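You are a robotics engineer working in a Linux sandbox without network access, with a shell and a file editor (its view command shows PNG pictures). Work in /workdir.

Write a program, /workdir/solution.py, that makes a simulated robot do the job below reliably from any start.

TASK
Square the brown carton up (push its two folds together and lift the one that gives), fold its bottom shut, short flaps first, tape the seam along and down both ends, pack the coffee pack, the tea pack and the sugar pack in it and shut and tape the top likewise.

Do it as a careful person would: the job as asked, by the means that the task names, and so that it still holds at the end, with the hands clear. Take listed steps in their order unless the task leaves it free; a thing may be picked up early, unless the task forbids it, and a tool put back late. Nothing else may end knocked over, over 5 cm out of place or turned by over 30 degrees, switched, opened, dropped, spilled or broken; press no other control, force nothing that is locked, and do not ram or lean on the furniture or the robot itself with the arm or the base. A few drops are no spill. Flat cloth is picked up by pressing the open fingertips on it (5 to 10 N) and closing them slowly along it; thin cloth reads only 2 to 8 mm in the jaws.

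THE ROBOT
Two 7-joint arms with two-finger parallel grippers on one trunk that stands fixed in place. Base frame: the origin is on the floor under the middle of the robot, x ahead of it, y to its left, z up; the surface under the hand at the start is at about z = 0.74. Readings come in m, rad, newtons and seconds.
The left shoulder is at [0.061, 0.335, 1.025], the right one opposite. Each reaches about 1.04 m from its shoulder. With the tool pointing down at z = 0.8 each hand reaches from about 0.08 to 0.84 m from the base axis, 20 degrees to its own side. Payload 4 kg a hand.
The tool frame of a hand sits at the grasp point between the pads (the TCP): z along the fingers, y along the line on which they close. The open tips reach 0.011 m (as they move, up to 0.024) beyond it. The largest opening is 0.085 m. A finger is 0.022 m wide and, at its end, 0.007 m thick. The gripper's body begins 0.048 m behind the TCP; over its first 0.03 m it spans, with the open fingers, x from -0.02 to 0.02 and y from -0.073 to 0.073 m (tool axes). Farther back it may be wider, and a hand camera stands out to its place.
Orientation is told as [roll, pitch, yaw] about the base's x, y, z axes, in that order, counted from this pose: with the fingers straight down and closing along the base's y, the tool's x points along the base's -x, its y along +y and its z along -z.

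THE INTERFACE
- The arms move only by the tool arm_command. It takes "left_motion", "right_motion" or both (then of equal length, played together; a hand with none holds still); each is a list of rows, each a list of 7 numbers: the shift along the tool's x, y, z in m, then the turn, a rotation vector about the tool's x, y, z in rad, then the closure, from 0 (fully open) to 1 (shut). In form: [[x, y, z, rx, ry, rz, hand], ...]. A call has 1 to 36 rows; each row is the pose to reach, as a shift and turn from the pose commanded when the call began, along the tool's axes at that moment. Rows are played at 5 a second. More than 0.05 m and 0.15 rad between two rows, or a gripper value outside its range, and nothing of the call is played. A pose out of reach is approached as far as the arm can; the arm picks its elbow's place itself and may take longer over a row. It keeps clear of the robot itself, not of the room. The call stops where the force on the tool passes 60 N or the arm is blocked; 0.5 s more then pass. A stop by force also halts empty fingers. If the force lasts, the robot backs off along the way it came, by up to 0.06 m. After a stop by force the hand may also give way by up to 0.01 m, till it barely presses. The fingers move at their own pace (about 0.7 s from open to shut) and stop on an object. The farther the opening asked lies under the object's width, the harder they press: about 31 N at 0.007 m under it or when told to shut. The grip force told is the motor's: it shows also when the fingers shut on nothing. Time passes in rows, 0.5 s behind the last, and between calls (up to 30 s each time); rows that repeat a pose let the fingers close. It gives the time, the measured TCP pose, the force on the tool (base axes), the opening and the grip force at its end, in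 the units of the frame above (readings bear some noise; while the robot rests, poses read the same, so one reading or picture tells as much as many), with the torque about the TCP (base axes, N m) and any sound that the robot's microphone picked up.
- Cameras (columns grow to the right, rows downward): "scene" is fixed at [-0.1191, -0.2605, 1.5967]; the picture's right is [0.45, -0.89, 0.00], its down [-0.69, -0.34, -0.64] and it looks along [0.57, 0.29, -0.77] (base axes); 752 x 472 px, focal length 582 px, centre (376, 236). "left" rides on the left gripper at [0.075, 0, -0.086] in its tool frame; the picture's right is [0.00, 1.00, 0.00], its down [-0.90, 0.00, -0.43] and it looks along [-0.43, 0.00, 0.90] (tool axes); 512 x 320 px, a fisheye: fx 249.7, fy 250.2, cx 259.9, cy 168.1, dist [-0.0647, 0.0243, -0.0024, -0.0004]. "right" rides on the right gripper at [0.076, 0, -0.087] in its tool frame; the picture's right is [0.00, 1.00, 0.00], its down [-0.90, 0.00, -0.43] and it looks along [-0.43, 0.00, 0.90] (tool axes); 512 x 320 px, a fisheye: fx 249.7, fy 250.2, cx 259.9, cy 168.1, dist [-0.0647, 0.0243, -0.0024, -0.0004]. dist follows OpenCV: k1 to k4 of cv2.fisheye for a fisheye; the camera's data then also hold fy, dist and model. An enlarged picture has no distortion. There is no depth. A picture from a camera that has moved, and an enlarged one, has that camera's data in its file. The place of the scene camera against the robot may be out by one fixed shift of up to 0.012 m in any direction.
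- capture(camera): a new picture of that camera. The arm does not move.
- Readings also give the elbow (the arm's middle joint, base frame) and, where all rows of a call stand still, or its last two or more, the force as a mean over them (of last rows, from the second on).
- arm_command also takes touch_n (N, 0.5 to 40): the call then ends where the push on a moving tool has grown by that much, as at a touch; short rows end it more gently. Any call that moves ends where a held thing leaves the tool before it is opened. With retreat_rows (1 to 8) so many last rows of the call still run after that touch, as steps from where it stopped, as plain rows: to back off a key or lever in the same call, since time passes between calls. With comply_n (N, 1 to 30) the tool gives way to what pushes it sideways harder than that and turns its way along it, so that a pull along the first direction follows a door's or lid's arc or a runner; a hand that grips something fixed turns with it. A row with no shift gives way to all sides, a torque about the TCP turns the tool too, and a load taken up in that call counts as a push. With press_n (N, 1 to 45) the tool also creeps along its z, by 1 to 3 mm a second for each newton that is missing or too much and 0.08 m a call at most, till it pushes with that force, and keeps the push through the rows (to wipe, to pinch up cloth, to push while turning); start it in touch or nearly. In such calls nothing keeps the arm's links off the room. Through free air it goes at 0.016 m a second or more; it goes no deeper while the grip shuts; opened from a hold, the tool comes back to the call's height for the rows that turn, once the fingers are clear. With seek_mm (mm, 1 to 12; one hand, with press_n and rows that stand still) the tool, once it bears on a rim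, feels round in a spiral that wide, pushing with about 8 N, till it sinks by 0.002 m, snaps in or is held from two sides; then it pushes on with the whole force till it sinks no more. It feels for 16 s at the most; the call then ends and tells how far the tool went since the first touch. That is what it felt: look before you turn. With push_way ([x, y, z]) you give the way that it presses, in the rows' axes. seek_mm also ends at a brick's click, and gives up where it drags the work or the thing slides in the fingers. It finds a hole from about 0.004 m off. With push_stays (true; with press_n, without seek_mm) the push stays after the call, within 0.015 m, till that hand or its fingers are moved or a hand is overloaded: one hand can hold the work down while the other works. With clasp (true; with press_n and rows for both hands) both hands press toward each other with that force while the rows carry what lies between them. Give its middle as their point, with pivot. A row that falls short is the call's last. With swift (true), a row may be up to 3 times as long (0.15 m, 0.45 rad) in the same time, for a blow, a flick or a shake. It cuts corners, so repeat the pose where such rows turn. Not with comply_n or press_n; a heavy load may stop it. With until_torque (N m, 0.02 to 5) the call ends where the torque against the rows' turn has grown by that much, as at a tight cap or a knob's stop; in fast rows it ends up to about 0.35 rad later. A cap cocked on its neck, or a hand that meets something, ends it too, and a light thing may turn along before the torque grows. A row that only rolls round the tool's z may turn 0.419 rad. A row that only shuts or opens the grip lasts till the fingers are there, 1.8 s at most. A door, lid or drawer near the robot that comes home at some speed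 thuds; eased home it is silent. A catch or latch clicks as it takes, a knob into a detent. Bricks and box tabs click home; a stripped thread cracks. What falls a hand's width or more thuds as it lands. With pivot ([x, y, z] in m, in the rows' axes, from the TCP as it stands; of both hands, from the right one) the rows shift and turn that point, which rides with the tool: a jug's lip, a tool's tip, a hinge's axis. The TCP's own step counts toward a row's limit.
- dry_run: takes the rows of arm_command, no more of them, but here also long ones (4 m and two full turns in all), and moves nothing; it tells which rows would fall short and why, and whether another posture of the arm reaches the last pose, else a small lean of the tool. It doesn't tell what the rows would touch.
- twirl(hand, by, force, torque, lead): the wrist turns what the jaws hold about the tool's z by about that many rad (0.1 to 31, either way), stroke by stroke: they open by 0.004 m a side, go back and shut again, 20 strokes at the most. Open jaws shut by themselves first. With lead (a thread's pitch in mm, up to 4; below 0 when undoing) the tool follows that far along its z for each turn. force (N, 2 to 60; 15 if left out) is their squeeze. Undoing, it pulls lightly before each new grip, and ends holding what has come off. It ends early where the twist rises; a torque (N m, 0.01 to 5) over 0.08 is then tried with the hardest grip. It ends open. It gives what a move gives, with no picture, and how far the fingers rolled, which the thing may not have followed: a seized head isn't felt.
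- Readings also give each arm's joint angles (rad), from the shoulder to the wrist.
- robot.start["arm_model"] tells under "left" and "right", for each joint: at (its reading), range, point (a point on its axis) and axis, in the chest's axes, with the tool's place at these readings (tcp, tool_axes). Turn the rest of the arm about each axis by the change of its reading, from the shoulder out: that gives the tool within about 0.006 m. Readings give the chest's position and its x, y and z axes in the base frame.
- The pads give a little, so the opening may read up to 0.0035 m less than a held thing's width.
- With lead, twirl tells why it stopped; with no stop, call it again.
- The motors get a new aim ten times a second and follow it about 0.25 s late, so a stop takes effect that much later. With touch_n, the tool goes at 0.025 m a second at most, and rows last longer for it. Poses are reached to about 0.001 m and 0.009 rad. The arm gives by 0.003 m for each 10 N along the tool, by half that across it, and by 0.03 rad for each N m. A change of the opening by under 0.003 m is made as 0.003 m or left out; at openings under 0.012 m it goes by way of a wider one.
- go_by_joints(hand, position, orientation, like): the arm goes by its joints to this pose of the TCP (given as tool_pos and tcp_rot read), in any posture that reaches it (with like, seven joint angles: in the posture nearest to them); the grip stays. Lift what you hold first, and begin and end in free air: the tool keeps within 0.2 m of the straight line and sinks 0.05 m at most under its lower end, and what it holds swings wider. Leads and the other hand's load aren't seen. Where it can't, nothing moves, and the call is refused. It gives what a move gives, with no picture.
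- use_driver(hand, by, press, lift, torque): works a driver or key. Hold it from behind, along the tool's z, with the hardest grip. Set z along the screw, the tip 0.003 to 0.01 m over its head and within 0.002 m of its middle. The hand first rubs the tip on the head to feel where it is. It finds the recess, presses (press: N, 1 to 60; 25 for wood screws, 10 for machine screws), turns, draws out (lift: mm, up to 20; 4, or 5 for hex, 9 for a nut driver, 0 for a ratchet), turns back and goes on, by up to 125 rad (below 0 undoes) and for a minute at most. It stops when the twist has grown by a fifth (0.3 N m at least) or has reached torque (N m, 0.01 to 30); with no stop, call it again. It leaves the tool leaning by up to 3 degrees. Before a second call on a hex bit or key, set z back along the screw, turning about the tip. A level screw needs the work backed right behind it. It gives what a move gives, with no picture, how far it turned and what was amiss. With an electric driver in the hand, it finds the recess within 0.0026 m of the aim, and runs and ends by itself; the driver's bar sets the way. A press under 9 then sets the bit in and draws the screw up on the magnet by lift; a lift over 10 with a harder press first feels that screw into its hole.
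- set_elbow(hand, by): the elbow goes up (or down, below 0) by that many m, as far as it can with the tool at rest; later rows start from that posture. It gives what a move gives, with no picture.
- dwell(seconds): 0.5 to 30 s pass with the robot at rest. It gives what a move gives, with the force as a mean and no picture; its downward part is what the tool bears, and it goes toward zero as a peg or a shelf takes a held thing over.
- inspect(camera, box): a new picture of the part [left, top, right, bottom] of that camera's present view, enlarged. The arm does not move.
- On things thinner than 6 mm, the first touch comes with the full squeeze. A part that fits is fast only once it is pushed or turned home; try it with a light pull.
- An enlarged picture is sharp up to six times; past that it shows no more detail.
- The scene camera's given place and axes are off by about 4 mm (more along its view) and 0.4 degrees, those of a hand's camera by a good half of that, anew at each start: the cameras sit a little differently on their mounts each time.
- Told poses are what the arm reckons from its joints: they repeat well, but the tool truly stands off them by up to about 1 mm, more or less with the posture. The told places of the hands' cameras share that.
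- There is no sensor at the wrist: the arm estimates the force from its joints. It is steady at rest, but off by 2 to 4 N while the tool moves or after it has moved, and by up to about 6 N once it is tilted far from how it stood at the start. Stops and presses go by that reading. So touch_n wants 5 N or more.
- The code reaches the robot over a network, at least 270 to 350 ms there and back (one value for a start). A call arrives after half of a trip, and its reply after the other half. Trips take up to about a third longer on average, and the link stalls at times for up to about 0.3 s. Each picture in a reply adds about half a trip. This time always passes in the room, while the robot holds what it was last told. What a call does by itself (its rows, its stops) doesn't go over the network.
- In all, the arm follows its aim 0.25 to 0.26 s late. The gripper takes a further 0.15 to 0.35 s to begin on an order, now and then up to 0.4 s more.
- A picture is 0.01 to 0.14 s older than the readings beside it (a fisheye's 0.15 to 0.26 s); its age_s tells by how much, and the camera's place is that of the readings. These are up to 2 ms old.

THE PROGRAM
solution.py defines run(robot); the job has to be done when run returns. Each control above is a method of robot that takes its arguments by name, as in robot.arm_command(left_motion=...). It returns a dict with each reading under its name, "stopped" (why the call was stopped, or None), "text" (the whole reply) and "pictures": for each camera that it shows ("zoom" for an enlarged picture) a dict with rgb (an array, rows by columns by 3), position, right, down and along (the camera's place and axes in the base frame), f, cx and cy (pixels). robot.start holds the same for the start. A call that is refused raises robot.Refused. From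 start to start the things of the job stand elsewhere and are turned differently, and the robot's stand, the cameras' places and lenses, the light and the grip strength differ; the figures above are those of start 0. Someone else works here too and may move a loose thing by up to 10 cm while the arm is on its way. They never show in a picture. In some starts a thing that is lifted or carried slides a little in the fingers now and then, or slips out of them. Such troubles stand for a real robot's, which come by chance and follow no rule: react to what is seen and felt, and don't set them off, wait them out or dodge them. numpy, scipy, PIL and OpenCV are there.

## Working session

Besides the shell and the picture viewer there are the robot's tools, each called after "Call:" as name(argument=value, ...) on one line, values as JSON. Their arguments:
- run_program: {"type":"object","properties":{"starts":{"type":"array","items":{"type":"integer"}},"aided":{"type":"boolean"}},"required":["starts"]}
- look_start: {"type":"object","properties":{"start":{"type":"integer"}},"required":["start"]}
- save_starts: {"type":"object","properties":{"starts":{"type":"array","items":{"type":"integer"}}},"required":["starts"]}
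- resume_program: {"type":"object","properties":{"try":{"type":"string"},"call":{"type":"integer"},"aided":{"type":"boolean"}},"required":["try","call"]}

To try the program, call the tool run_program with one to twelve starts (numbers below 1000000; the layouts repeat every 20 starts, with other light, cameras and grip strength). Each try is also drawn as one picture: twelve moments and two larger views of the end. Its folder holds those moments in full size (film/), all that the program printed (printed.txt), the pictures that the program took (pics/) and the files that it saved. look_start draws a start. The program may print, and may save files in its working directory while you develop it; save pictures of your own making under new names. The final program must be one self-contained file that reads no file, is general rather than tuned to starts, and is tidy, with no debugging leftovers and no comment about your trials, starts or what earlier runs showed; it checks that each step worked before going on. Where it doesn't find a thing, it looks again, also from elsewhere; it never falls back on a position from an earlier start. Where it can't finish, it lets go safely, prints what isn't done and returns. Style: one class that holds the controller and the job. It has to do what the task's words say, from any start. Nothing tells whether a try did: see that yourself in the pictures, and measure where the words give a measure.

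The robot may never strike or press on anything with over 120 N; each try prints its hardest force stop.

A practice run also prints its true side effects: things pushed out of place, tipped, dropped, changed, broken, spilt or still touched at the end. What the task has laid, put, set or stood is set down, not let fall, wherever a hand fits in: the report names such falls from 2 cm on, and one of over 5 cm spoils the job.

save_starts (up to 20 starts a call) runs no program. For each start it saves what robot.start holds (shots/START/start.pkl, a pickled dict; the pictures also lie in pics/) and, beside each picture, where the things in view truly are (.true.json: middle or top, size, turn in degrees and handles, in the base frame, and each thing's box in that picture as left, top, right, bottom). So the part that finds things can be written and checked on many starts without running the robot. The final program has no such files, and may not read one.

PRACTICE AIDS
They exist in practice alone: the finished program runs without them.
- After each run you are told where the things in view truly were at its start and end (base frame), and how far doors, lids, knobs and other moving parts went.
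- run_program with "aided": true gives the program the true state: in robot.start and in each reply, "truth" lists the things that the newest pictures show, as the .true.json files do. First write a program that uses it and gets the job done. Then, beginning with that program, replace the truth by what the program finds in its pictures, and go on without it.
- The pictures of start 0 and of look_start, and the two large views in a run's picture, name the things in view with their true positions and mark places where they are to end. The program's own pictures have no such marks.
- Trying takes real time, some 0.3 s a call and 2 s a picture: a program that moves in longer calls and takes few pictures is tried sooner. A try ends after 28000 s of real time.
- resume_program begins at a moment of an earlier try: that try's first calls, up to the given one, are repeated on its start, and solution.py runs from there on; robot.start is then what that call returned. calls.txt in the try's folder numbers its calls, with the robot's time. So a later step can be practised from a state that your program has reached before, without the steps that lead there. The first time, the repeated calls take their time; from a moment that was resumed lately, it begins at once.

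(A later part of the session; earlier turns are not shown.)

```bash
cd /workdir && ls && wc -l src/main.py src/dev.py
```

```text
dev
kin.py
lg.py
lib.py
mk.sh
mk2.py
off.py
pics
runs
shots
solution.py
src
start0
sv.py
t
tmp
v.py
 1183 src/main.py
  100 src/dev.py
 1283 total
```

```bash
cd /workdir && sed -n 1,420p src/main.py
```

```text
"""Square up a flat carton, shut and tape its bottom, pack it, and shut and tape its top.

All seeing is done with the two hand cameras, by fitting the outlines of things to their colours.
A pose of a hand is (position, axes) or (position, axes, opening); a place on the table is (x, y, yaw).
"""
import re

import cv2
import numpy as np
from scipy.spatial.transform import Rotation

X, Y, Z = np.eye(3)
rad = np.radians
HANDS = ("left", "right")
SIDE = {"left": 1.0, "right": -1.0}
DOWN = np.diag([-1.0, 1.0, -1.0])
TABLE = 0.74
CLEAR = TABLE + 0.35                    # above this height the hands travel freely

LONG, SHORT = 0.1018, 0.0718            # from the carton's middle to the middle of its end and side walls
BOARD, FLAP = 0.0035, 0.07
BOTTOM_RIM, TOP_RIM = 0.173, 0.1045     # height of the upper creases: standing on the top flaps, and on the bottom
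PACKS = {"coffee": ("red", (0.090, 0.052, 0.040)),
         "tea": ("green", (0.085, 0.050, 0.038)),
         "sugar": ("yellow", (0.088, 0.054, 0.032))}

HUB_RADIUS, HANDLE_WIDTH = 0.036, 0.022
GRIP_FROM_HUB = np.array([-0.070, -0.0265, 0.030])    # in the axes of the gun as it lies, from the table up
HANDLE_END = np.array([-0.166, 0.0265, 0.028])        # likewise, where it lies plate up
HUB = np.array([0.070, -0.0265, -0.028])              # these three in the axes of the hand that holds it
ROLLER = np.array([0.177, 0.0325, 0.001])
GUN_CORNERS = np.array([[0.19, 0.04, 0.03], [0.18, 0.0, 0.03], [0.1, -0.075, 0.03]])

COLOURS = {"red": (2, 15, 0.16), "brown": (31, 8, 0.24), "tape": (30, 12, 0.35),      # hue, its spread, least saturation
           "yellow": (46, 9.5, 0.24), "green": (125, 55, 0.11)}
CELL = 0.005
GRID = np.dstack([*np.meshgrid(0.1 + CELL * np.arange(180), -0.9 + CELL * np.arange(300), indexing="ij"),
                  np.full((180, 300), TABLE)])


class Failed(Exception):
    """A step could not be done."""


class Slipped(Failed):
    """What a hand held is no longer in it."""


def vec(*a):
    return np.array(a, float)


def unit(v):
    return v / np.linalg.norm(v)


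def turn(axis, angle):
    x, y, z = unit(np.asarray(axis, float))
    k = np.array([[0, -z, y], [z, 0, -x], [-y, x, 0]])
    return np.eye(3) + np.sin(angle) * k + (1 - np.cos(angle)) * k @ k


def rotvec(matrix):
    return Rotation.from_matrix(matrix).as_rotvec()


def heading(yaw):
    return vec(np.cos(yaw), np.sin(yaw), 0)


def wrap(angle, period=np.pi):
    return (angle + period / 2) % period - period / 2


def on_table(place, offset=(0, 0, 0)):
    """A point given in the axes of a place on the table."""
    return vec(place[0], place[1], TABLE) + np.asarray(offset) @ turn(Z, place[2]).T


def axes(z, x):
    """Tool axes with the fingers along z and the camera on the side x."""
    z = unit(z)
    x = unit(x - z * (x @ z))
    return np.column_stack([x, np.cross(z, x), z])


def leaning(out, degrees, camera):
    """Axes of a hand that points down and leans toward `out`."""
    return axes(-Z * np.cos(rad(degrees)) - out * np.sin(rad(degrees)), camera)


def tip_at(point, R, opening, edge=0.0):
    """The pose with the fingertips at a point: their middle, their edge on the camera's side (1) or the other (-1)."""
    length = np.interp(opening, [0, 0.02, 0.035, 0.05, 0.07, 0.085], [0.024, 0.0235, 0.0225, 0.0205, 0.016, 0.011])
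    return point - 0.011 * edge * R[:, 0] - length * R[:, 2], R, opening


def moved(pose, by):
    return (pose[0] + by, *pose[1:])


def closure(opening):
    return float(np.clip(1 - opening / 0.085, 0, 1))


def cuboid(low, high, step=0.012):
    """Points along the edges of a block, each with the normals of the two faces that meet there."""
    low, high, rows = vec(*low), vec(*high), []
    for k in range(3):
        i, j = (k + 1) % 3, (k + 2) % 3
        count = round((high[k] - low[k]) / step)
        for n in range(count):
            for a, b in ((-1, -1), (-1, 1), (1, -1), (1, 1)):
                share = np.zeros(3)
                share[[k, i, j]] = (n + 0.5) / count, a > 0, b > 0
                rows.append([low + share * (high - low), a * np.eye(3)[i], b * np.eye(3)[j]])
    return np.array(rows)


def block(length, width, height, step=0.012):
    return cuboid((-length / 2, -width / 2, 0), (length / 2, width / 2, height), step)


def ring(radius, height):
    return np.array([[radius * d + height * Z, d, d] for d in map(heading, np.arange(24) * np.pi / 12)])


def gun_outline():
    """The red parts of the lying tape gun, about its hub."""
    handle = cuboid((-0.191, -0.0375, 0.013), (-0.059, -0.0155, 0.045))
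    return np.vstack([ring(HUB_RADIUS, 0.058), handle[handle[:, 0, 0] < -0.066]])


def tube_outline(degrees):
    """The carton lying on its front wall, opened by this angle, about the middle of that wall."""
    c, s = np.cos(rad(degrees)), np.sin(rad(degrees))
    shear = np.array([[1, 0, 0], [0, 1, -c], [0, 0, s]])
    edges = block(0.241, 0.2 + 2 * BOARD * s, 0.14 + 2 * BOARD * s)
    normals = edges[:, 1:] @ np.linalg.inv(shear)
    return np.concatenate([edges[:, :1] @ shear.T, normals / np.linalg.norm(normals, axis=2, keepdims=True)], 1)


def walls_outline(rim):
    """The foot and the corners of the standing carton, its seam along x."""
    edges = block(2 * LONG + BOARD, 2 * SHORT + BOARD, rim)
    return edges[edges[:, 0, 2] < rim - 0.001]


def sample(view, image, points):
    """What an image of a fisheye view holds at a two-dimensional array of points in the room."""
    d = points - view["position"]
    x, y, z = d @ view["right"], d @ view["down"], d @ view["along"]
    r = np.hypot(x, y) + 1e-9
    angle = np.arctan2(r, z)
    scale = angle * np.polyval([*view["dist"][::-1], 1], angle * angle) / r
    u, v = view["cx"] + view["f"] * x * scale, view["cy"] + view["fy"] * y * scale
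    return cv2.remap(image, u.astype(np.float32), v.astype(np.float32), cv2.INTER_LINEAR)


def tint(view, colour, fill=0.0):
    """From 0 to 1, how surely each pixel has a colour; `fill` closes labels of about that half width."""
    hue, spread, least = COLOURS[colour]
    h, s, v = np.moveaxis(cv2.cvtColor(view["colour"], cv2.COLOR_RGB2HSV), 2, 0)
    image = (np.clip((spread - abs(wrap(h - hue, 360))) / 3 + 0.5, 0, 1) * np.clip(1.5 * s / least - 1, 0, 1)
             * np.clip(v / 0.04 - 1, 0, 1)).astype(np.float32)
    size = 2 * int(fill * view["f"] / (view["position"][2] - TABLE)) + 1
    return cv2.morphologyEx(image, cv2.MORPH_CLOSE, cv2.getStructuringElement(cv2.MORPH_ELLIPSE, (size, size)))


def agreement(view, image, outline, places, reach):
    """For each place, the share of the silhouette that has the colour just inside it and not just outside."""
    c, s = np.cos(places[:, 2:]), np.sin(places[:, 2:])
    points, a, b = (np.stack([c * v[:, 0] - s * v[:, 1], s * v[:, 0] + c * v[:, 1], 0 * c + v[:, 2]], -1)
                    for v in outline.swapaxes(0, 1))
    points += np.c_[places[:, :2], np.full(len(places), TABLE)][:, None]
    sight = view["position"] - points
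    shows = (((a * sight).sum(-1) > 0) != ((b * sight).sum(-1) > 0)) | (outline[:, 1] == outline[:, 2]).all(1)
    out = 0.7 * reach * (a + b)
    contrast = sample(view, image, points - out) - sample(view, image, points + out)
    return (shows * contrast).sum(1) / np.maximum(shows.sum(1), 1)


def fit(views, images, outline, guess, span, swing):
    """The place within span and swing of a guess where an outline suits the images best, and how well."""
    size = np.hypot(*outline[:, 0, :2].T).max()
    place, step = vec(*guess), span / 3
    shifts, turns = 3, int(np.ceil(swing * size / step))
    while step > 0.0003:
        grid = np.mgrid[-shifts:shifts + 1, -shifts:shifts + 1, -turns:turns + 1].reshape(3, -1).T
        places = place + grid * vec(step, step, step / size)
        scores = sum(agreement(v, i, outline, places, max(1.2 * step, 0.002)) for v, i in zip(views, images))
        place = places[scores >= scores.max() - 0.004].mean(0) if step < span / 4 else places[scores.argmax()]
        step, shifts, turns = step / 2, 2, 2
    return place, max(agreement(v, i, outline, place[None], 0.004)[0] for v, i in zip(views, images))


def patch(place, low, high):
    """The cells of the table's map under a rectangle given in the axes of a place."""
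    local = (GRID - on_table(place)) @ turn(Z, place[2])
    return ((local[..., :2] >= low) & (local[..., :2] <= high)).all(-1)


def distance_to(cells):
    """For each cell of the map the distance to these cells, below zero within them."""
    outside, inside = (cv2.distanceTransform(m.astype(np.uint8), cv2.DIST_L2, 5) for m in (~cells, cells))
    return CELL * (np.minimum(outside, 1000) - inside)


def lookup(chart, points):
    cell = np.round((np.asarray(points)[..., :2] - GRID[0, 0, :2]) / CELL).astype(int)
    return chart[np.clip(cell[..., 0], 0, chart.shape[0] - 1), np.clip(cell[..., 1], 0, chart.shape[1] - 1)]


class CartonPacker:
    def __init__(self, robot):
        self.robot = robot
        self.now = dict(robot.start)
        self.model = robot.start["arm_model"]
        self.chest = vec(*robot.start["chest position"])
        self.p, self.R = {}, {}
        self.g = {hand: closure(self.opening(hand)) for hand in HANDS}
        self.held = dict.fromkeys(HANDS, 0.0)           # the width of what each hand holds
        self.clasping = False
        self.heard = []
        self.cast = dict.fromkeys(HANDS, np.ones(3))    # the colour cast of each camera
        self.places = {}                                # where each thing was last seen or put
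        self.bench = self.room = self.tall = None       # maps: the table top, its free part, what stands up on it
        self.spot = self.gun_home = self.slide_path = self.views = self.seat = None
        self.upturned = False                           # whether the gun was last seen lying plate up
        self.slid = np.zeros(3)                         # how far the gun's hub has moved since it was gripped
        self.strips = [False, False]                    # whether a whole strip was laid from each end of the seam
        for hand in HANDS:
            self.resync(hand)

    # ---- the arms

    def call(self, control, **args):
        reply = getattr(self.robot, control)(**args)
        self.now.update(reply)
        return reply

    def measured(self, hand):
        return vec(*self.now[hand + "_tool_pos"]), Rotation.from_euler("xyz", self.now[hand + "_tcp_rot"]).as_matrix() @ DOWN

    def resync(self, hand):
        self.p[hand], self.R[hand] = self.measured(hand)

    def opening(self, hand):
        return self.now[hand + "_gripper_width"]

    def force(self, hand):
        return vec(*self.now[hand + "_force"])

    def from_shoulder(self, hand, point):
        """The level way from a shoulder to a point."""
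        return (point - self.chest - self.model[hand]["point"][1]) * vec(1, 1, 0)

    def lean_to_reach(self, hand, point):
        """The turn that leans an upright hand toward its shoulder as far as a distant point needs."""
        way = self.from_shoulder(hand, point)
        return turn(np.cross(way, Z), rad(np.interp(np.linalg.norm(way), [0.64, 0.8], [0, 20])))

    def forward(self, hand, q):
        """The tool's pose at these joint angles, and a point on each joint's axis with its direction."""
        m = self.model[hand]
        R, t, points, spins = np.eye(3), self.chest, [], []
        for axis, point, at, angle in zip(m["axis"], np.array(m["point"]), m["at"], q):
            points.append(R @ point + t)
            spins.append(R @ axis)
            step = turn(axis, angle - at)
            R, t = R @ step, t + R @ (point - step @ point)
        return R @ m["tcp"] + t, R @ np.array(m["tool_axes"]).T, np.array(points), np.array(spins)

    def inverse(self, hand, pose, q, rounds):
        """Joint angles near q for a pose, elbow up and out, and how far they miss it."""
        low, high = np.array(self.model[hand]["range"]).T
        for k in range(rounds):
            at, facing, points, spins = self.forward(hand, q)
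            miss = np.r_[pose[0] - at, 0.3 * rotvec(pose[1] @ facing.T)]
            jacobian = np.vstack([np.cross(spins, at - points).T, 0.3 * spins.T])
            solver = jacobian.T @ np.linalg.inv(jacobian @ jacobian.T + 1e-4 * np.eye(6))
            step = solver @ miss
            if k < rounds - 5:
                wish = -3 * ((2 * q - low - high) / (high - low)) ** 11
                wish[:3] += np.cross(spins[:3], points[3] - points[:3]) @ vec(0, 0.5 * SIDE[hand], 4)
                step += 0.15 * (np.eye(7) - solver @ jacobian) @ wish
            q = np.clip(q + step * min(1, 0.4 / (abs(step).max() + 1e-9)), low, high)
        return q, np.linalg.norm(miss)

    def posture(self, hand, poses):
        """The joint angles from which a list of poses is followed most comfortably, and their cost."""
        m = self.model[hand]
        low, high = np.array(m["range"]).T
        wrist = self.from_shoulder(hand, poses[0][0] - 0.309 * poses[0][1][:, 2])
        swing = np.arctan2(wrist[1], wrist[0]) * np.sign(m["axis"][0][2])
        found = []
        for forearm in (0, 1.4, -1.4):
            for roll in (-1.6, 1.6):
                first = q = self.inverse(hand, poses[0], vec(swing, 0.5, 0, 1.4, forearm, 1.2, roll), 40)[0]
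                costs = []
                for pose in poses:
                    q, miss = self.inverse(hand, pose, q, 12)
                    tight = np.maximum(0, 0.6 - np.minimum(q - low, high - q))
                    costs.append(100 * miss + 3 * tight @ tight + 0.1 * (abs(q[2]) + abs(q[4]))
                                 + (q[1] < -0.3) + 0.5 * (q[5] < 0))
                found.append((first, max(costs)))
        return min(found, key=lambda f: f[1])

    def overhead(self, hand, pose):
        """A pose above the given one, clear of everything and within easy reach."""
        way = self.from_shoulder(hand, pose[0] - 0.309 * pose[1][:, 2])
        p = pose[0] - unit(way) * max(0, np.linalg.norm(way) - 0.55)
        return vec(p[0], p[1], max(p[2], CLEAR)), pose[1]

    def rise(self, *hands):
        low = [hand for hand in hands if self.p[hand][2] < CLEAR - 0.01]
        if low:
            self.follow({hand: [self.overhead(hand, (self.p[hand], self.R[hand]))] for hand in low})

    def approach(self, routes):
        """Bring hands from above to the first pose of their routes, in postures that suit the rest."""
        self.rise(*routes)
        for hand, route in routes.items():
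            p, R = self.overhead(hand, route[0])
            q = self.posture(hand, [(p, R), *route])[0]
            try:
                reply = self.call("go_by_joints", hand=hand, position=p.tolist(), like=q.tolist(),
                                  orientation=Rotation.from_matrix(R @ DOWN).as_euler("xyz").tolist())
            except self.robot.Refused:
                start, at = vec(*self.now[hand + "_joint angles"]), self.p[hand]
                self.move(hand, *((at + s * (p - at), self.forward(hand, start + s * (q - start))[1])
                                  for s in np.arange(1, 8) / 8), (p, R))
                continue
            if reply["stopped"]:
                self.resync(hand)
                raise Failed(f"the {hand} arm was stopped: {reply['stopped']}")
            self.p[hand], self.R[hand] = p, R
        self.follow({hand: route[:1] for hand, route in routes.items()})

    def follow(self, poses, speed=0.2, spin=0.6, **options):
        """Lead hands together through lists of poses, at so many m and rad a second; tell if a touch ended it."""
        rows = {hand: [] for hand in poses}
        last = {hand: (self.p[hand], self.R[hand], self.g[hand]) for hand in poses}
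        for group in zip(*poses.values()):
            legs = {}
            for hand, pose in zip(poses, group):
                p, R, g = last[hand]
                last[hand] = (pose[0], pose[1], closure(pose[2]) if len(pose) > 2 else g)
                legs[hand] = (p, R, pose[0] - p, rotvec(pose[1] @ R.T))
            seconds = max(max(np.linalg.norm(shift) / speed, np.linalg.norm(w) / spin) for _, _, shift, w in legs.values())
            count = max(1, int(np.ceil(5 * seconds - 1e-6)))
            for hand, (p, R, shift, w) in legs.items():
                rows[hand] += [(p + shift * s, Rotation.from_rotvec(w * s).as_matrix() @ R, last[hand][2])
                               for s in np.arange(1, count + 1) / count]
        return self.play(rows, speed, spin, options)

    def play(self, rows, speed, spin, options):
        for first in range(0, max(map(len, rows.values())), 36):
            motions = {hand + "_motion": [np.r_[(p - self.p[hand]) @ self.R[hand], rotvec(self.R[hand].T @ R), g].tolist()
                                          for p, R, g in r[first:first + 36]] for hand, r in rows.items()}
            reply = self.call("arm_command", **motions, **options)
            stop = reply["stopped"] or ""
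            self.heard += re.findall(r"rip|snap", " ".join(re.findall(r"heard: .*", reply["text"])))
            for hand, r in rows.items():
                self.p[hand], self.R[hand], self.g[hand] = r[first:first + 36][-1]
                if stop or "press_n" in options or hand + " hand out of reach" in reply["text"]:
                    self.resync(hand)
            for hand in HANDS:
                if self.opening(hand) < self.held[hand] - 0.006:
                    self.held[hand] = 0.0
                    raise Slipped(f"the {hand} hand lost what it held")
            if "left the tool" in stop:
                row = first + int(re.search(r"row (\d+)", stop).group(1))
                rest = {hand: [(p, R, 0.085 * (1 - g)) for p, R, g in r[row - 1:]] for hand, r in rows.items()}
                return self.follow(rest, speed, spin, **options)
            if stop and "touch_n" not in options:
                raise Failed(stop)
            if stop:
                return True
        return False

    def move(self, hand, *poses, **options):
        return self.follow({hand: poses}, **options)

    def both(self, poses, **options):
        return self.follow({hand: poses(hand) for hand in HANDS}, **options)

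    def shift(self, hand, by, **options):
        return self.move(hand, (self.p[hand] + by, self.R[hand]), **options)

    def spread(self, apart, up, **options):
        self.both(lambda h: [(self.p[h] + apart * SIDE[h] * Y + up * Z, self.R[h])], **options)

    def jaws(self, hand, opening):
        self.move(hand, (self.p[hand], self.R[hand], opening))

    def grip(self, hand, width):
        """Close on a thing of that width; tell if it is there."""
        self.jaws(hand, width - 0.012)
        if abs(self.opening(hand) - width + 0.001) < 0.004:
            self.held[hand] = width
        return bool(self.held[hand])

    def release(self, hand, opening):
        self.held[hand] = 0.0
        self.jaws(hand, opening)

    def stand_aside(self, hand):
        self.approach({hand: [(vec(0.38, 0.33 * SIDE[hand], CLEAR + 0.02), axes(-Z, SIDE[hand] * Y), 0.085)]})

    # ---- seeing

    def look(self, hand):
        return self.balanced(dict(self.call("capture", camera=hand)["pictures"][hand], hand=hand))

    def balanced(self, view):
        rgb = cv2.GaussianBlur(view["rgb"].astype(np.float32), (0, 0), 0.6) + 2
        return dict(view, colour=(rgb / (255 * self.cast[view["hand"]])).astype(np.float32))

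    def look_from(self, x, left, right, lean=0):
```

```bash
cd /workdir && sed -n 420,800p src/main.py
```

```text
    def look_from(self, x, left, right, lean=0):
        """A view from each hand, both turned toward the middle."""
        self.approach({hand: [(vec(x, y, CLEAR + 0.05 - 0.004 * lean), leaning(SIDE[hand] * Y, lean, SIDE[hand] * Y), 0.085)]
                       for hand, y in zip(HANDS, (left, right))})
        return [self.look(hand) for hand in HANDS]

    def look_at(self, place):
        return self.look_from(min(place[0], 0.53), max(place[1] + 0.2, -0.02), min(place[1] - 0.2, 0.02), 10)

    def sweep(self, x):
        return self.look_from(x, 0.32, -0.24) + self.look_from(x, 0.06, -0.52)

    def footprint(self, name, margin=0.0):
        """The cells of the map that a thing covers."""
        place = self.places[name]
        if name == "gun":
            parts = [((-0.191, -0.04), (0, -0.014)), ((0, -0.075), (0.122, 0))]
            cells = np.linalg.norm(GRID - on_table(place), axis=2) < 0.055
        else:
            half = vec(*PACKS[name][1][:2]) / 2 if name in PACKS else vec(0.121, 0.171)
            parts, cells = [(-half, half)], False
        for low, high in parts:
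            cells = cells | patch(place, low, high)
        return distance_to(cells) <= margin

    def best_place(self, views, colour, outline, width, swing=np.pi / 2, fill=0.0):
        """Try an outline on the patches of its colour that are about this wide; the best place and its score."""
        images = [tint(view, colour, fill) for view in views]
        seen = np.max([sample(v, i, GRID + outline[:, 0, 2].max() * Z) for v, i in zip(views, images)], 0) * self.bench
        peak = cv2.GaussianBlur(seen, (0, 0), 0.4 * width / CELL) - cv2.GaussianBlur(seen, (0, 0), 1.2 * width / CELL)
        tops = np.argwhere((peak == cv2.dilate(peak, np.ones((9, 9), np.uint8))) & (peak > 0.08))
        fits = [fit(views, images, outline, (*GRID[i, j, :2], 0), 0.018 + 0.12 * width, swing)
                for i, j in sorted(tops, key=lambda top: -peak[top[0], top[1]])[:4]]
        place, score = max(fits, key=lambda f: f[1], default=(np.zeros(3), 0))
        return vec(place[0], place[1], wrap(place[2], 2 * swing)), score

    def gun_place(self, views):
        """The place of the gun's hub, whether it shows, and whether the gun lies plate up."""
        place, score = self.best_place(views, "red", gun_outline(), 0.07, np.pi)
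        if score > 0.72:
            return place, True, False
        place, score = self.best_place(views, "red", cuboid((-0.066, -0.011, 0.011), (0.066, 0.011, 0.043)), 0.09)
        hubs = np.array([[*on_table((place[0], place[1], yaw), (0.125, -0.0265, 0))[:2], yaw] for yaw in place[2] + vec(0, np.pi)])
        roll = np.max([agreement(view, tint(view, "tape"), ring(0.054, 0.045), hubs, 0.008) for view in views], 0)
        return hubs[roll.argmax()], score > 0.6 and roll.max() > 0.3, True

    def find(self, name, views):
        """Note where the flat carton, the gun or a pack shows in these views; tell if it does."""
        if name == "gun":
            place, found, self.upturned = self.gun_place(views)
        else:
            place, score = (self.best_place(views, PACKS[name][0], block(*PACKS[name][1]), 0.05, fill=0.025) if name in PACKS
                            else self.best_place(views, "brown", block(0.241, 0.339, 0.006, 0.02), 0.24))
            found = score > 0.45
        if found:
            self.places[name] = place
        return found

    def search(self, name):
        """Look for a thing all over the table, from its middle, then farther out, then nearer."""
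        if not any(self.find(name, self.sweep(x)) for x in (0.45, 0.54, 0.36)):
            raise Failed(f"the {name} is nowhere to be seen")

    def find_carton(self, rim, yaw):
        """The place of the standing carton, expected at the work spot with this yaw, and the views of it."""
        guess, outline = vec(*self.spot[:2], yaw), walls_outline(rim)
        for aside in (0, -0.07, 0.07):
            views = self.look_at(guess + aside * X)
            images = [tint(view, "brown") for view in views]
            for span, swing in ((0.024, 0.12), (0.13, 0.7)):
                place, score = fit(views, images, outline, guess, span, swing)
                if score > 0.6:
                    return place, views
        raise Failed("the carton does not stand as it should")

    def survey(self):
        """Map the table top and find the things on it."""
        views = self.sweep(0.45)
        for hand in HANDS:
            pixels = np.vstack([sample(v, v["rgb"], GRID[40:130, 60:240]).reshape(-1, 3) for v in views if v["hand"] == hand])
            low, high = pixels.min(1), pixels.max(1)
            grey = pixels[(high < 248) & (low > 70) & (low > 0.8 * high)].astype(float)
            if len(grey):
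                self.cast[hand] = np.median(grey / grey.mean(1, keepdims=True), 0)
        views = [self.balanced(view) for view in views]
        red, green, blue = np.moveaxis([sample(view, view["colour"], GRID) for view in views], 3, 0)
        light = (red + green + blue) / 3
        step = np.log((light[:, 2:72] + 0.02) / (light[:, :70] + 0.02)) * (light[:, :70] > 0.02)
        edge = GRID[np.median(step[:, :, 60:220], axis=2).sum(0).argmax() + 1, 0, 0]
        stone = (red - blue < 0.028 * (red + blue + 0.02)) & (light > 0.17) & (green < 1.1 * red + 0.03)
        stone = np.any([cv2.morphologyEx(s.astype(np.uint8), cv2.MORPH_OPEN, np.ones((5, 5), np.uint8)) for s in stone], 0)
        stone &= GRID[..., 0] > edge
        columns = GRID[0, stone[GRID[:, 0, 0] < edge + 0.45].sum(0) > 30, 1]
        if len(columns) < 20:
            raise Failed("the table top is not to be seen")
        self.bench = (GRID[..., 0] > edge) & (GRID[..., 1] >= columns.min()) & (GRID[..., 1] <= columns.max())
        for name in ("flat carton", "gun", *PACKS):
            if not self.find(name, views):
                self.search(name)
            stone |= self.footprint(name, 0.005 if name == "flat carton" else 0.025)
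        self.room = cv2.morphologyEx(stone.astype(np.uint8), cv2.MORPH_CLOSE, np.ones((7, 7), np.uint8)).astype(bool) & self.bench
        self.tall = ~self.room & (GRID[..., 0] > edge + 0.25) & (GRID[..., 1] < columns.max() - 0.03)

    # ---- making room

    def choose_spot(self):
        """Choose where the carton will stand: within reach of both arms, clear of the edge, the gun and what stands behind."""
        beside_gun = GRID[self.footprint("gun")][:, 1].max() + 0.3
        x = max(0.45, GRID[self.bench][:, 0].min() + 0.125)
        for _ in range(2):
            y = max(beside_gun, 0.383 - np.sqrt(0.655 ** 2 - (x - 0.06) ** 2))
            behind = GRID[self.tall & (abs(GRID[..., 1] - y + 0.05) < 0.15)][:, 0].min(initial=1.0)
            x = max(min(x, behind - 0.22), 0.39)
        self.spot = vec(x, y, TABLE)

    def flat_goal(self):
        return vec(self.spot[0], self.spot[1] - 0.07, 0)

    def plan_slide(self):
        """Places through which the flat carton gets to the work spot without touching the gun or what stands behind."""
        start, goal = self.places["flat carton"], self.flat_goal()
        gap = distance_to(self.tall | self.footprint("gun"))
        rim, edge = block(0.242, 0.342, 0, 0.02)[:, 0], GRID[self.bench][:, 0].min()
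        paths = []
        for dx, dy, share in np.mgrid[-3:4, -3:4, 0:3].reshape(3, -1).T:
            via = vec(*(start + goal)[:2] / 2 + 0.025 * vec(dx, dy), start[2] * share / 2)
            paths.append(np.vstack([np.linspace(start, via, 7), np.linspace(via, goal, 7)[1:]]))

        def cost(path):
            near = np.maximum(0, 0.02 - lookup(gap, [on_table(place, rim) for place in path]))
            steps = np.diff(path, axis=0) * vec(1, 1, 0.15)
            return (300 * (near.max(1) ** 2).sum() + np.linalg.norm(steps, axis=1).sum()
                    + np.maximum(0, edge + 0.11 - path[:, 0]).sum())
        self.slide_path = min(paths, key=cost)

    def trouble(self, name):
        """For each cell of the map, how badly a pack would stand there: above zero where it must not."""
        ahead, beside = GRID[..., 0] - self.spot[0], GRID[..., 1] - self.spot[1]
        needed = ((abs(ahead) < 0.12) & (beside < 0.14)) | (beside < 0.04)
        for place in self.slide_path:
            needed |= patch(place, (-0.121, -0.171), (0.121, 0.171))
        reach = np.linalg.norm(self.from_shoulder("left", GRID), axis=2)
        lacks = [0.06 - distance_to(needed), reach - 0.68, 0.2 - reach]
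        lacks += [0.105 - np.linalg.norm(GRID - on_table(self.places[other]), axis=2) for other in PACKS if other != name]
        return np.max(lacks, 0)

    def finger_room(self, name):
        """How far the other packs are from where the fingers come down beside this one."""
        gap = distance_to(np.any([self.footprint(other) for other in PACKS if other != name], 0))
        return lookup(gap, on_table(self.places[name], [(0, -0.04, 0), (0, 0.04, 0)])).min()

    def park(self, name):
        """Set a pack down where it is in nobody's way and easy to take again."""
        def target():
            inside = cv2.erode(distance_to(~self.room), np.ones((9, 1), np.uint8))
            cost = (30 * np.maximum(0, self.trouble(name) + 0.01) + 10 * np.maximum(0, 0.035 - inside)
                    + 10 * np.maximum(0, 0.09 - distance_to(self.tall))
                    + 0.1 * np.linalg.norm(GRID - on_table(self.places[name]), axis=2))
            return vec(*GRID.reshape(-1, 3)[cost.argmin(), :2], 0)
        route = self.take(name, lambda: (target(), 0, 0.07, (0, np.pi)))
        self.put(name, route)

    def make_room(self):
        """Choose the work spot and move the packs that are in the way."""
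        self.gun_home = self.places["gun"]
        self.choose_spot()
        self.plan_slide()
        self.stand_aside("right")
        for _ in range(6):
            astray = [name for name in PACKS if lookup(self.trouble(name), self.places[name]) > 0]
            if not astray:
                return
            self.persist(self.park, max(astray, key=self.finger_room))

    # ---- the packs

    def persist(self, step, name):
        """Do a step with a pack, and again if it slips out of the hand."""
        for _ in range(4):
            try:
                return step(name)
            except Slipped:
                print(f"The {name} slipped out of the hand; looking for it.")
                self.jaws("left", 0.085)
                self.search(name)
        raise Failed(f"the {name} keeps slipping")

    def pack_route(self, name, target, floor, air, turns, offset=0.0):
        """Poses of the left hand: over a pack, gripping it, on the way at height `air`, and setting it down.

        At the end the camera's side is turned by one of `turns` from the target; the grip is `offset` toward that side.
        """
        place = self.places[name]
        lean = self.lean_to_reach("left", on_table(place))
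        tall = distance_to(self.tall | ("carton" in self.places and patch(self.places["carton"], (-LONG, -SHORT), (LONG, SHORT))))
        routes = []
        for facing in (place[2], place[2] + np.pi):
            a, first = on_table(place, 0.035 * Z) + offset * heading(facing), lean @ axes(-Z, heading(facing))
            pitch = turn(Y, np.arcsin(first[2, 0]))
            cramped = 50 * max(0, 0.04 - lookup(tall, a + 0.08 * heading(facing)))
            for end in turns:
                b = on_table(target, (floor + 0.035) * Z) + offset * heading(target[2] + end)
                for swing in (target[2] + end - facing) % (2 * np.pi) - vec(0, 2 * np.pi):
                    way = [(vec(*(a + s * (b - a))[:2], a[2] + air), axes(-Z, heading(facing + s * swing)) @ pitch)
                           for s in (0.25, 0.5, 0.75, 1)]
                    route = [(a - 0.13 * first[:, 2], first), (a, first), (a + air * Z, first), *way, (b, way[-1][1])]
                    if abs(swing) < 1.5 * np.pi:
                        routes.append((self.posture("left", route)[1] + cramped + 0.05 * abs(swing), route))
        return min(routes, key=lambda r: r[0])[1]

    def take(self, name, errand):
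        """Grip a pack where a close look shows it; give the rest of the route for the errand."""
        width = PACKS[name][1][1]
        for _ in range(6):
            expected, route = self.places[name], self.pack_route(name, *errand())
            self.approach({"left": [route[0] + (width + 0.02,), *route[1:]]})
            if not self.find(name, [self.look("left")]):
                self.search(name)
                continue
            off, skew = self.places[name][:2] - expected[:2], wrap(self.places[name][2] - expected[2])
            if np.linalg.norm(off) > 0.015 or abs(skew) > 0.15:
                continue
            route[1:3] = [(p + vec(*off, 0), turn(Z, skew) @ R) for p, R in route[1:3]]
            self.move("left", moved(route[1], 0.04 * Z))
            if not self.move("left", route[1], touch_n=12) and self.grip("left", width):
                return route[2:]
            self.release("left", width + 0.02)
            self.shift("left", 0.06 * Z)
        raise Failed(f"the {name} could not be gripped")

    def put(self, name, route):
        """Carry the held pack along a route and let go once it stands at its end."""
        p, R = route[-1]
        self.move("left", *route[:-1], speed=0.15)
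        self.move("left", moved(route[-1], 0.02 * Z), speed=0.08)
        touched = self.move("left", moved(route[-1], -0.015 * Z), touch_n=6)
        if not touched or self.p["left"][2] > p[2] + 0.015:
            raise Failed(f"the {name} did not come to stand")
        self.release("left", PACKS[name][1][1] + 0.01)
        self.move("left", (vec(p[0], p[1], route[-2][0][2]), R), speed=0.1)
        self.places[name] = vec(p[0], p[1], wrap(np.arctan2(R[1, 0], R[0, 0])))

    def stow(self, name):
        """Lay a pack in the open carton: two end to end on its floor, the third across their joint."""
        along, floor, camera, offset = {"coffee": (0.047, 0, np.pi, 0.011), "tea": (-0.049, 0, 0, 0.013),
                                        "sugar": (-0.006, 0.04, 0, -0.012)}[name]
        if np.linalg.norm(self.from_shoulder("left", on_table(self.places[name]))) > 0.69:
            self.park(name)
        carton = self.places["carton"]
        target = vec(*on_table(carton, along * X)[:2], carton[2])
        self.put(name, self.take(name, lambda: (target, 2 * BOARD + floor, 0.2, (camera,), offset)))
        view, outline = self.look("left"), block(*PACKS[name][1])
        outline[:, 0, 2] += 2 * BOARD + floor
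        if fit([view], [tint(view, PACKS[name][0], 0.025)], outline, target, 0.012, 0.1)[1] < 0.25:
            raise Failed(f"the {name} is not to be seen in the carton")

    def fill(self):
        self.places["carton"] = self.settle(TOP_RIM, np.pi / 2)
        self.stand_aside("right")
        for name in PACKS:
            self.persist(self.stow, name)

    # ---- the carton

    def slide_flat(self):
        """Press the flat carton with both hands and slide it along the planned path."""
        def pressing(hand, height, path):
            points = [on_table(place, vec(0, 0.11 * SIDE[hand], height)) for place in path]
            farthest = max(points, key=lambda p: np.linalg.norm(self.from_shoulder(hand, p)))
            R = self.lean_to_reach(hand, farthest) @ axes(-Z, SIDE[hand] * Y)
            return [tip_at(point, R, 0.0) for point in points]
        path = self.slide_path
        self.approach({h: pressing(h, 0.08, path[:1]) + pressing(h, 0, path) for h in HANDS})
        self.both(lambda h: pressing(h, 0.025, path)[:1])
        height = {}
        for hand in HANDS:
            if not self.move(hand, pressing(hand, -0.003, path)[0], speed=0.01, touch_n=7):
                raise Failed("the hands found no carton to press on")
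            height[hand] = self.p[hand][2] - pressing(hand, 0, path)[0][0][2] - 0.0025
        self.both(lambda h: pressing(h, height[h], path), speed=0.05)
        self.spread(0, 0.04)

    def line_up(self):
        """Bring the flat carton to the work spot, its folds to the left and right; the place of its front wall."""
        for _ in range(5):
            if not self.find("flat carton", self.look_at(self.places["flat carton"])):
                self.search("flat carton")
            place = self.places["flat carton"]
            if (abs(place - self.flat_goal()) < (0.012, 0.012, 0.035)).all():
                return vec(*on_table(place, 0.07 * Y)[:2], place[2])
            self.plan_slide()
            self.slide_flat()
        raise Failed("the flat carton could not be slid to a free spot")

    def open_out(self, place, opened, higher):
        """Push the folds together and lift the right one, then bend the carton past square so that it stays."""
        left = heading(place[2] + np.pi / 2)
        level = dict.fromkeys(HANDS, 0.0)

        def slant(degrees):
            return Z * np.sin(rad(degrees)) - left * np.cos(rad(degrees))

        def right_fold(angle):
            return on_table(place, vec(0, -0.1, BOARD)) + 0.14 * slant(angle)

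        def tips(hand, angle, inward=0.0, up=0.0):
            """The edges of the fingertips against a fold."""
            if hand == "left":
                lean = np.interp(angle, [40, 105], [7, 32])
                height = 0.0006 + 0.022 * np.sin(rad(lean))
                off = BOARD * np.sin(rad(min(angle, 90))) + (height - BOARD) * np.tan(rad(max(angle - 90, 0)))
                point = on_table(place, vec(0, 0.1 + off, height))
            else:
                lean = np.interp(angle, [50, 90], [20, 0])
                point = right_fold(angle) + (0.0005 - np.interp(angle, [6, 12, 30, 60, 100], [0, 0.001, 0.002, 0.003, 0.005])) * Z
            out = SIDE[hand] * left
            return tip_at(point - inward * out + (up + level[hand]) * Z, leaning(out, lean, out), 0.05, -1)

        def astride(angle, back=-0.002, opening=0.04):
            """The right jaws astride the right fold, a fingertip on each of its walls."""
            lean = min(62, 90 - angle / 2)
            R = leaning(-left, lean, heading(place[2]))
            corner = right_fold(angle) + BOARD / np.sin(rad(angle / 2)) * slant(angle / 2)
            lower = corner - 0.04 * np.sin(rad(lean)) / np.sin(rad(angle)) * slant(angle)
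            return tip_at(lower + 0.02 * slant(180 - lean) - back * R[:, 2], R, opening)

        hands = HANDS if opened < 30 else ("left",)
        self.approach({h: [tips(h, 2, -0.016, 0.08), tips(h, 2), tips(h, 90)] for h in hands})
        self.follow({h: [tips(h, 2, -0.016, 0.012)] for h in hands}, speed=0.1)
        for hand, above_table in zip(hands, (0.0006, 0.0014 + higher)):
            if not self.move(hand, tips(hand, 2, -0.016, -0.008), speed=0.01, touch_n=6):
                raise Failed("the fingers found no table beside the carton")
            level[hand] = self.p[hand][2] + above_table - tips(hand, 2)[0][2]
            self.move(hand, tips(hand, 2, -0.016, 0.001))
        if level["left"] > 0.002 or level["right"] > 0.003 + higher:
            return
        if opened < 30:
            self.both(lambda h: [tips(h, *step) for step in ((2, -0.008), (2, 0.005), (6, 0.007), (6, 0.016))], speed=0.02)
            self.both(lambda h: [tips(h, *step) for step in ((12, 0.016), (20, 0.01), (30, 0.007), (40, 0.006))], speed=0.03)
            self.call("dwell", seconds=0.5)
            if self.force("left")[1] - self.force("right")[1] > 32:
                return self.spread(0.025, 0, speed=0.03)
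            self.both(lambda h: [tips(h, a, np.interp(a, [50, 90], [0.005, 0.002])) for a in range(50, 91, 10)], speed=0.04)
            self.call("dwell", seconds=3)
            self.both(lambda h: [*(tips(h, a) for a in (75, 60, 45)), tips(h, 45, -0.02 * (h == "right"))], speed=0.06)
            opened = 45
        self.approach({"right": [astride(opened, 0.06, 0.075), astride(opened), astride(90), astride(135)]})
        self.follow({"left": [tips("left", opened)] * 2, "right": [astride(opened, 0.004, 0.075), astride(opened + 5)]}, speed=0.04)
        angles = np.linspace(opened + 5, 105, 7)
        self.follow({"left": [tips("left", a) for a in angles], "right": [astride(a) for a in angles]}, speed=0.04)
        self.move("left", tips("left", 105, -0.012, 0.002), speed=0.015)
        self.move("left", tips("left", 105, -0.05, 0.04), tips("left", 105, -0.14, 0.08))
        self.move("right", *(astride(a) for a in range(110, 136, 5)), speed=0.04)
        self.call("dwell", seconds=3)
        self.move("right", *(astride(a, 0) for a in range(130, 89, -10)), astride(90, 0.04), speed=0.04)

    def square_up(self):
        """Open the flat carton to a square tube and stand that on its top flaps."""
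        opened = 0
        for higher in (0, 0.001, -0.0007, 0.002, 0):
            if opened < 15:
                place = self.line_up()
            self.open_out(place, opened, higher)
            views = self.look_at(self.spot)
            images = [tint(view, "brown") for view in views]
            place, score, opened = max(((*fit(views, images, tube_outline(angle), place, 0.07, 0.3), angle)
                                        for angle in (5, 20, 35, 50, 65, 80, 90)), key=lambda f: f[1])
            opened *= score > 0.5
            if opened >= 80:
                self.slide_path = []
                return self.roll_over(place, 0.0735, 0.1225, 30, 120)
        raise Failed("the carton's folds did not give")

    def roll_over(self, place, start, end, roll_from, roll_to):
        """Clasp the end walls at height `start`, turn the carton about the line between the hands and set it on the spot."""
        squeeze, air = -0.0075, 0.17
        here, there = vec(place[0], place[1], wrap(place[2], np.pi / 2)), vec(*self.spot[:2], 0)

        def pose(hand, where, height, roll, tilt, gap):
            out = SIDE[hand] * Y
            level = turn(Y, rad(roll)) @ axes(-out, Z)
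```

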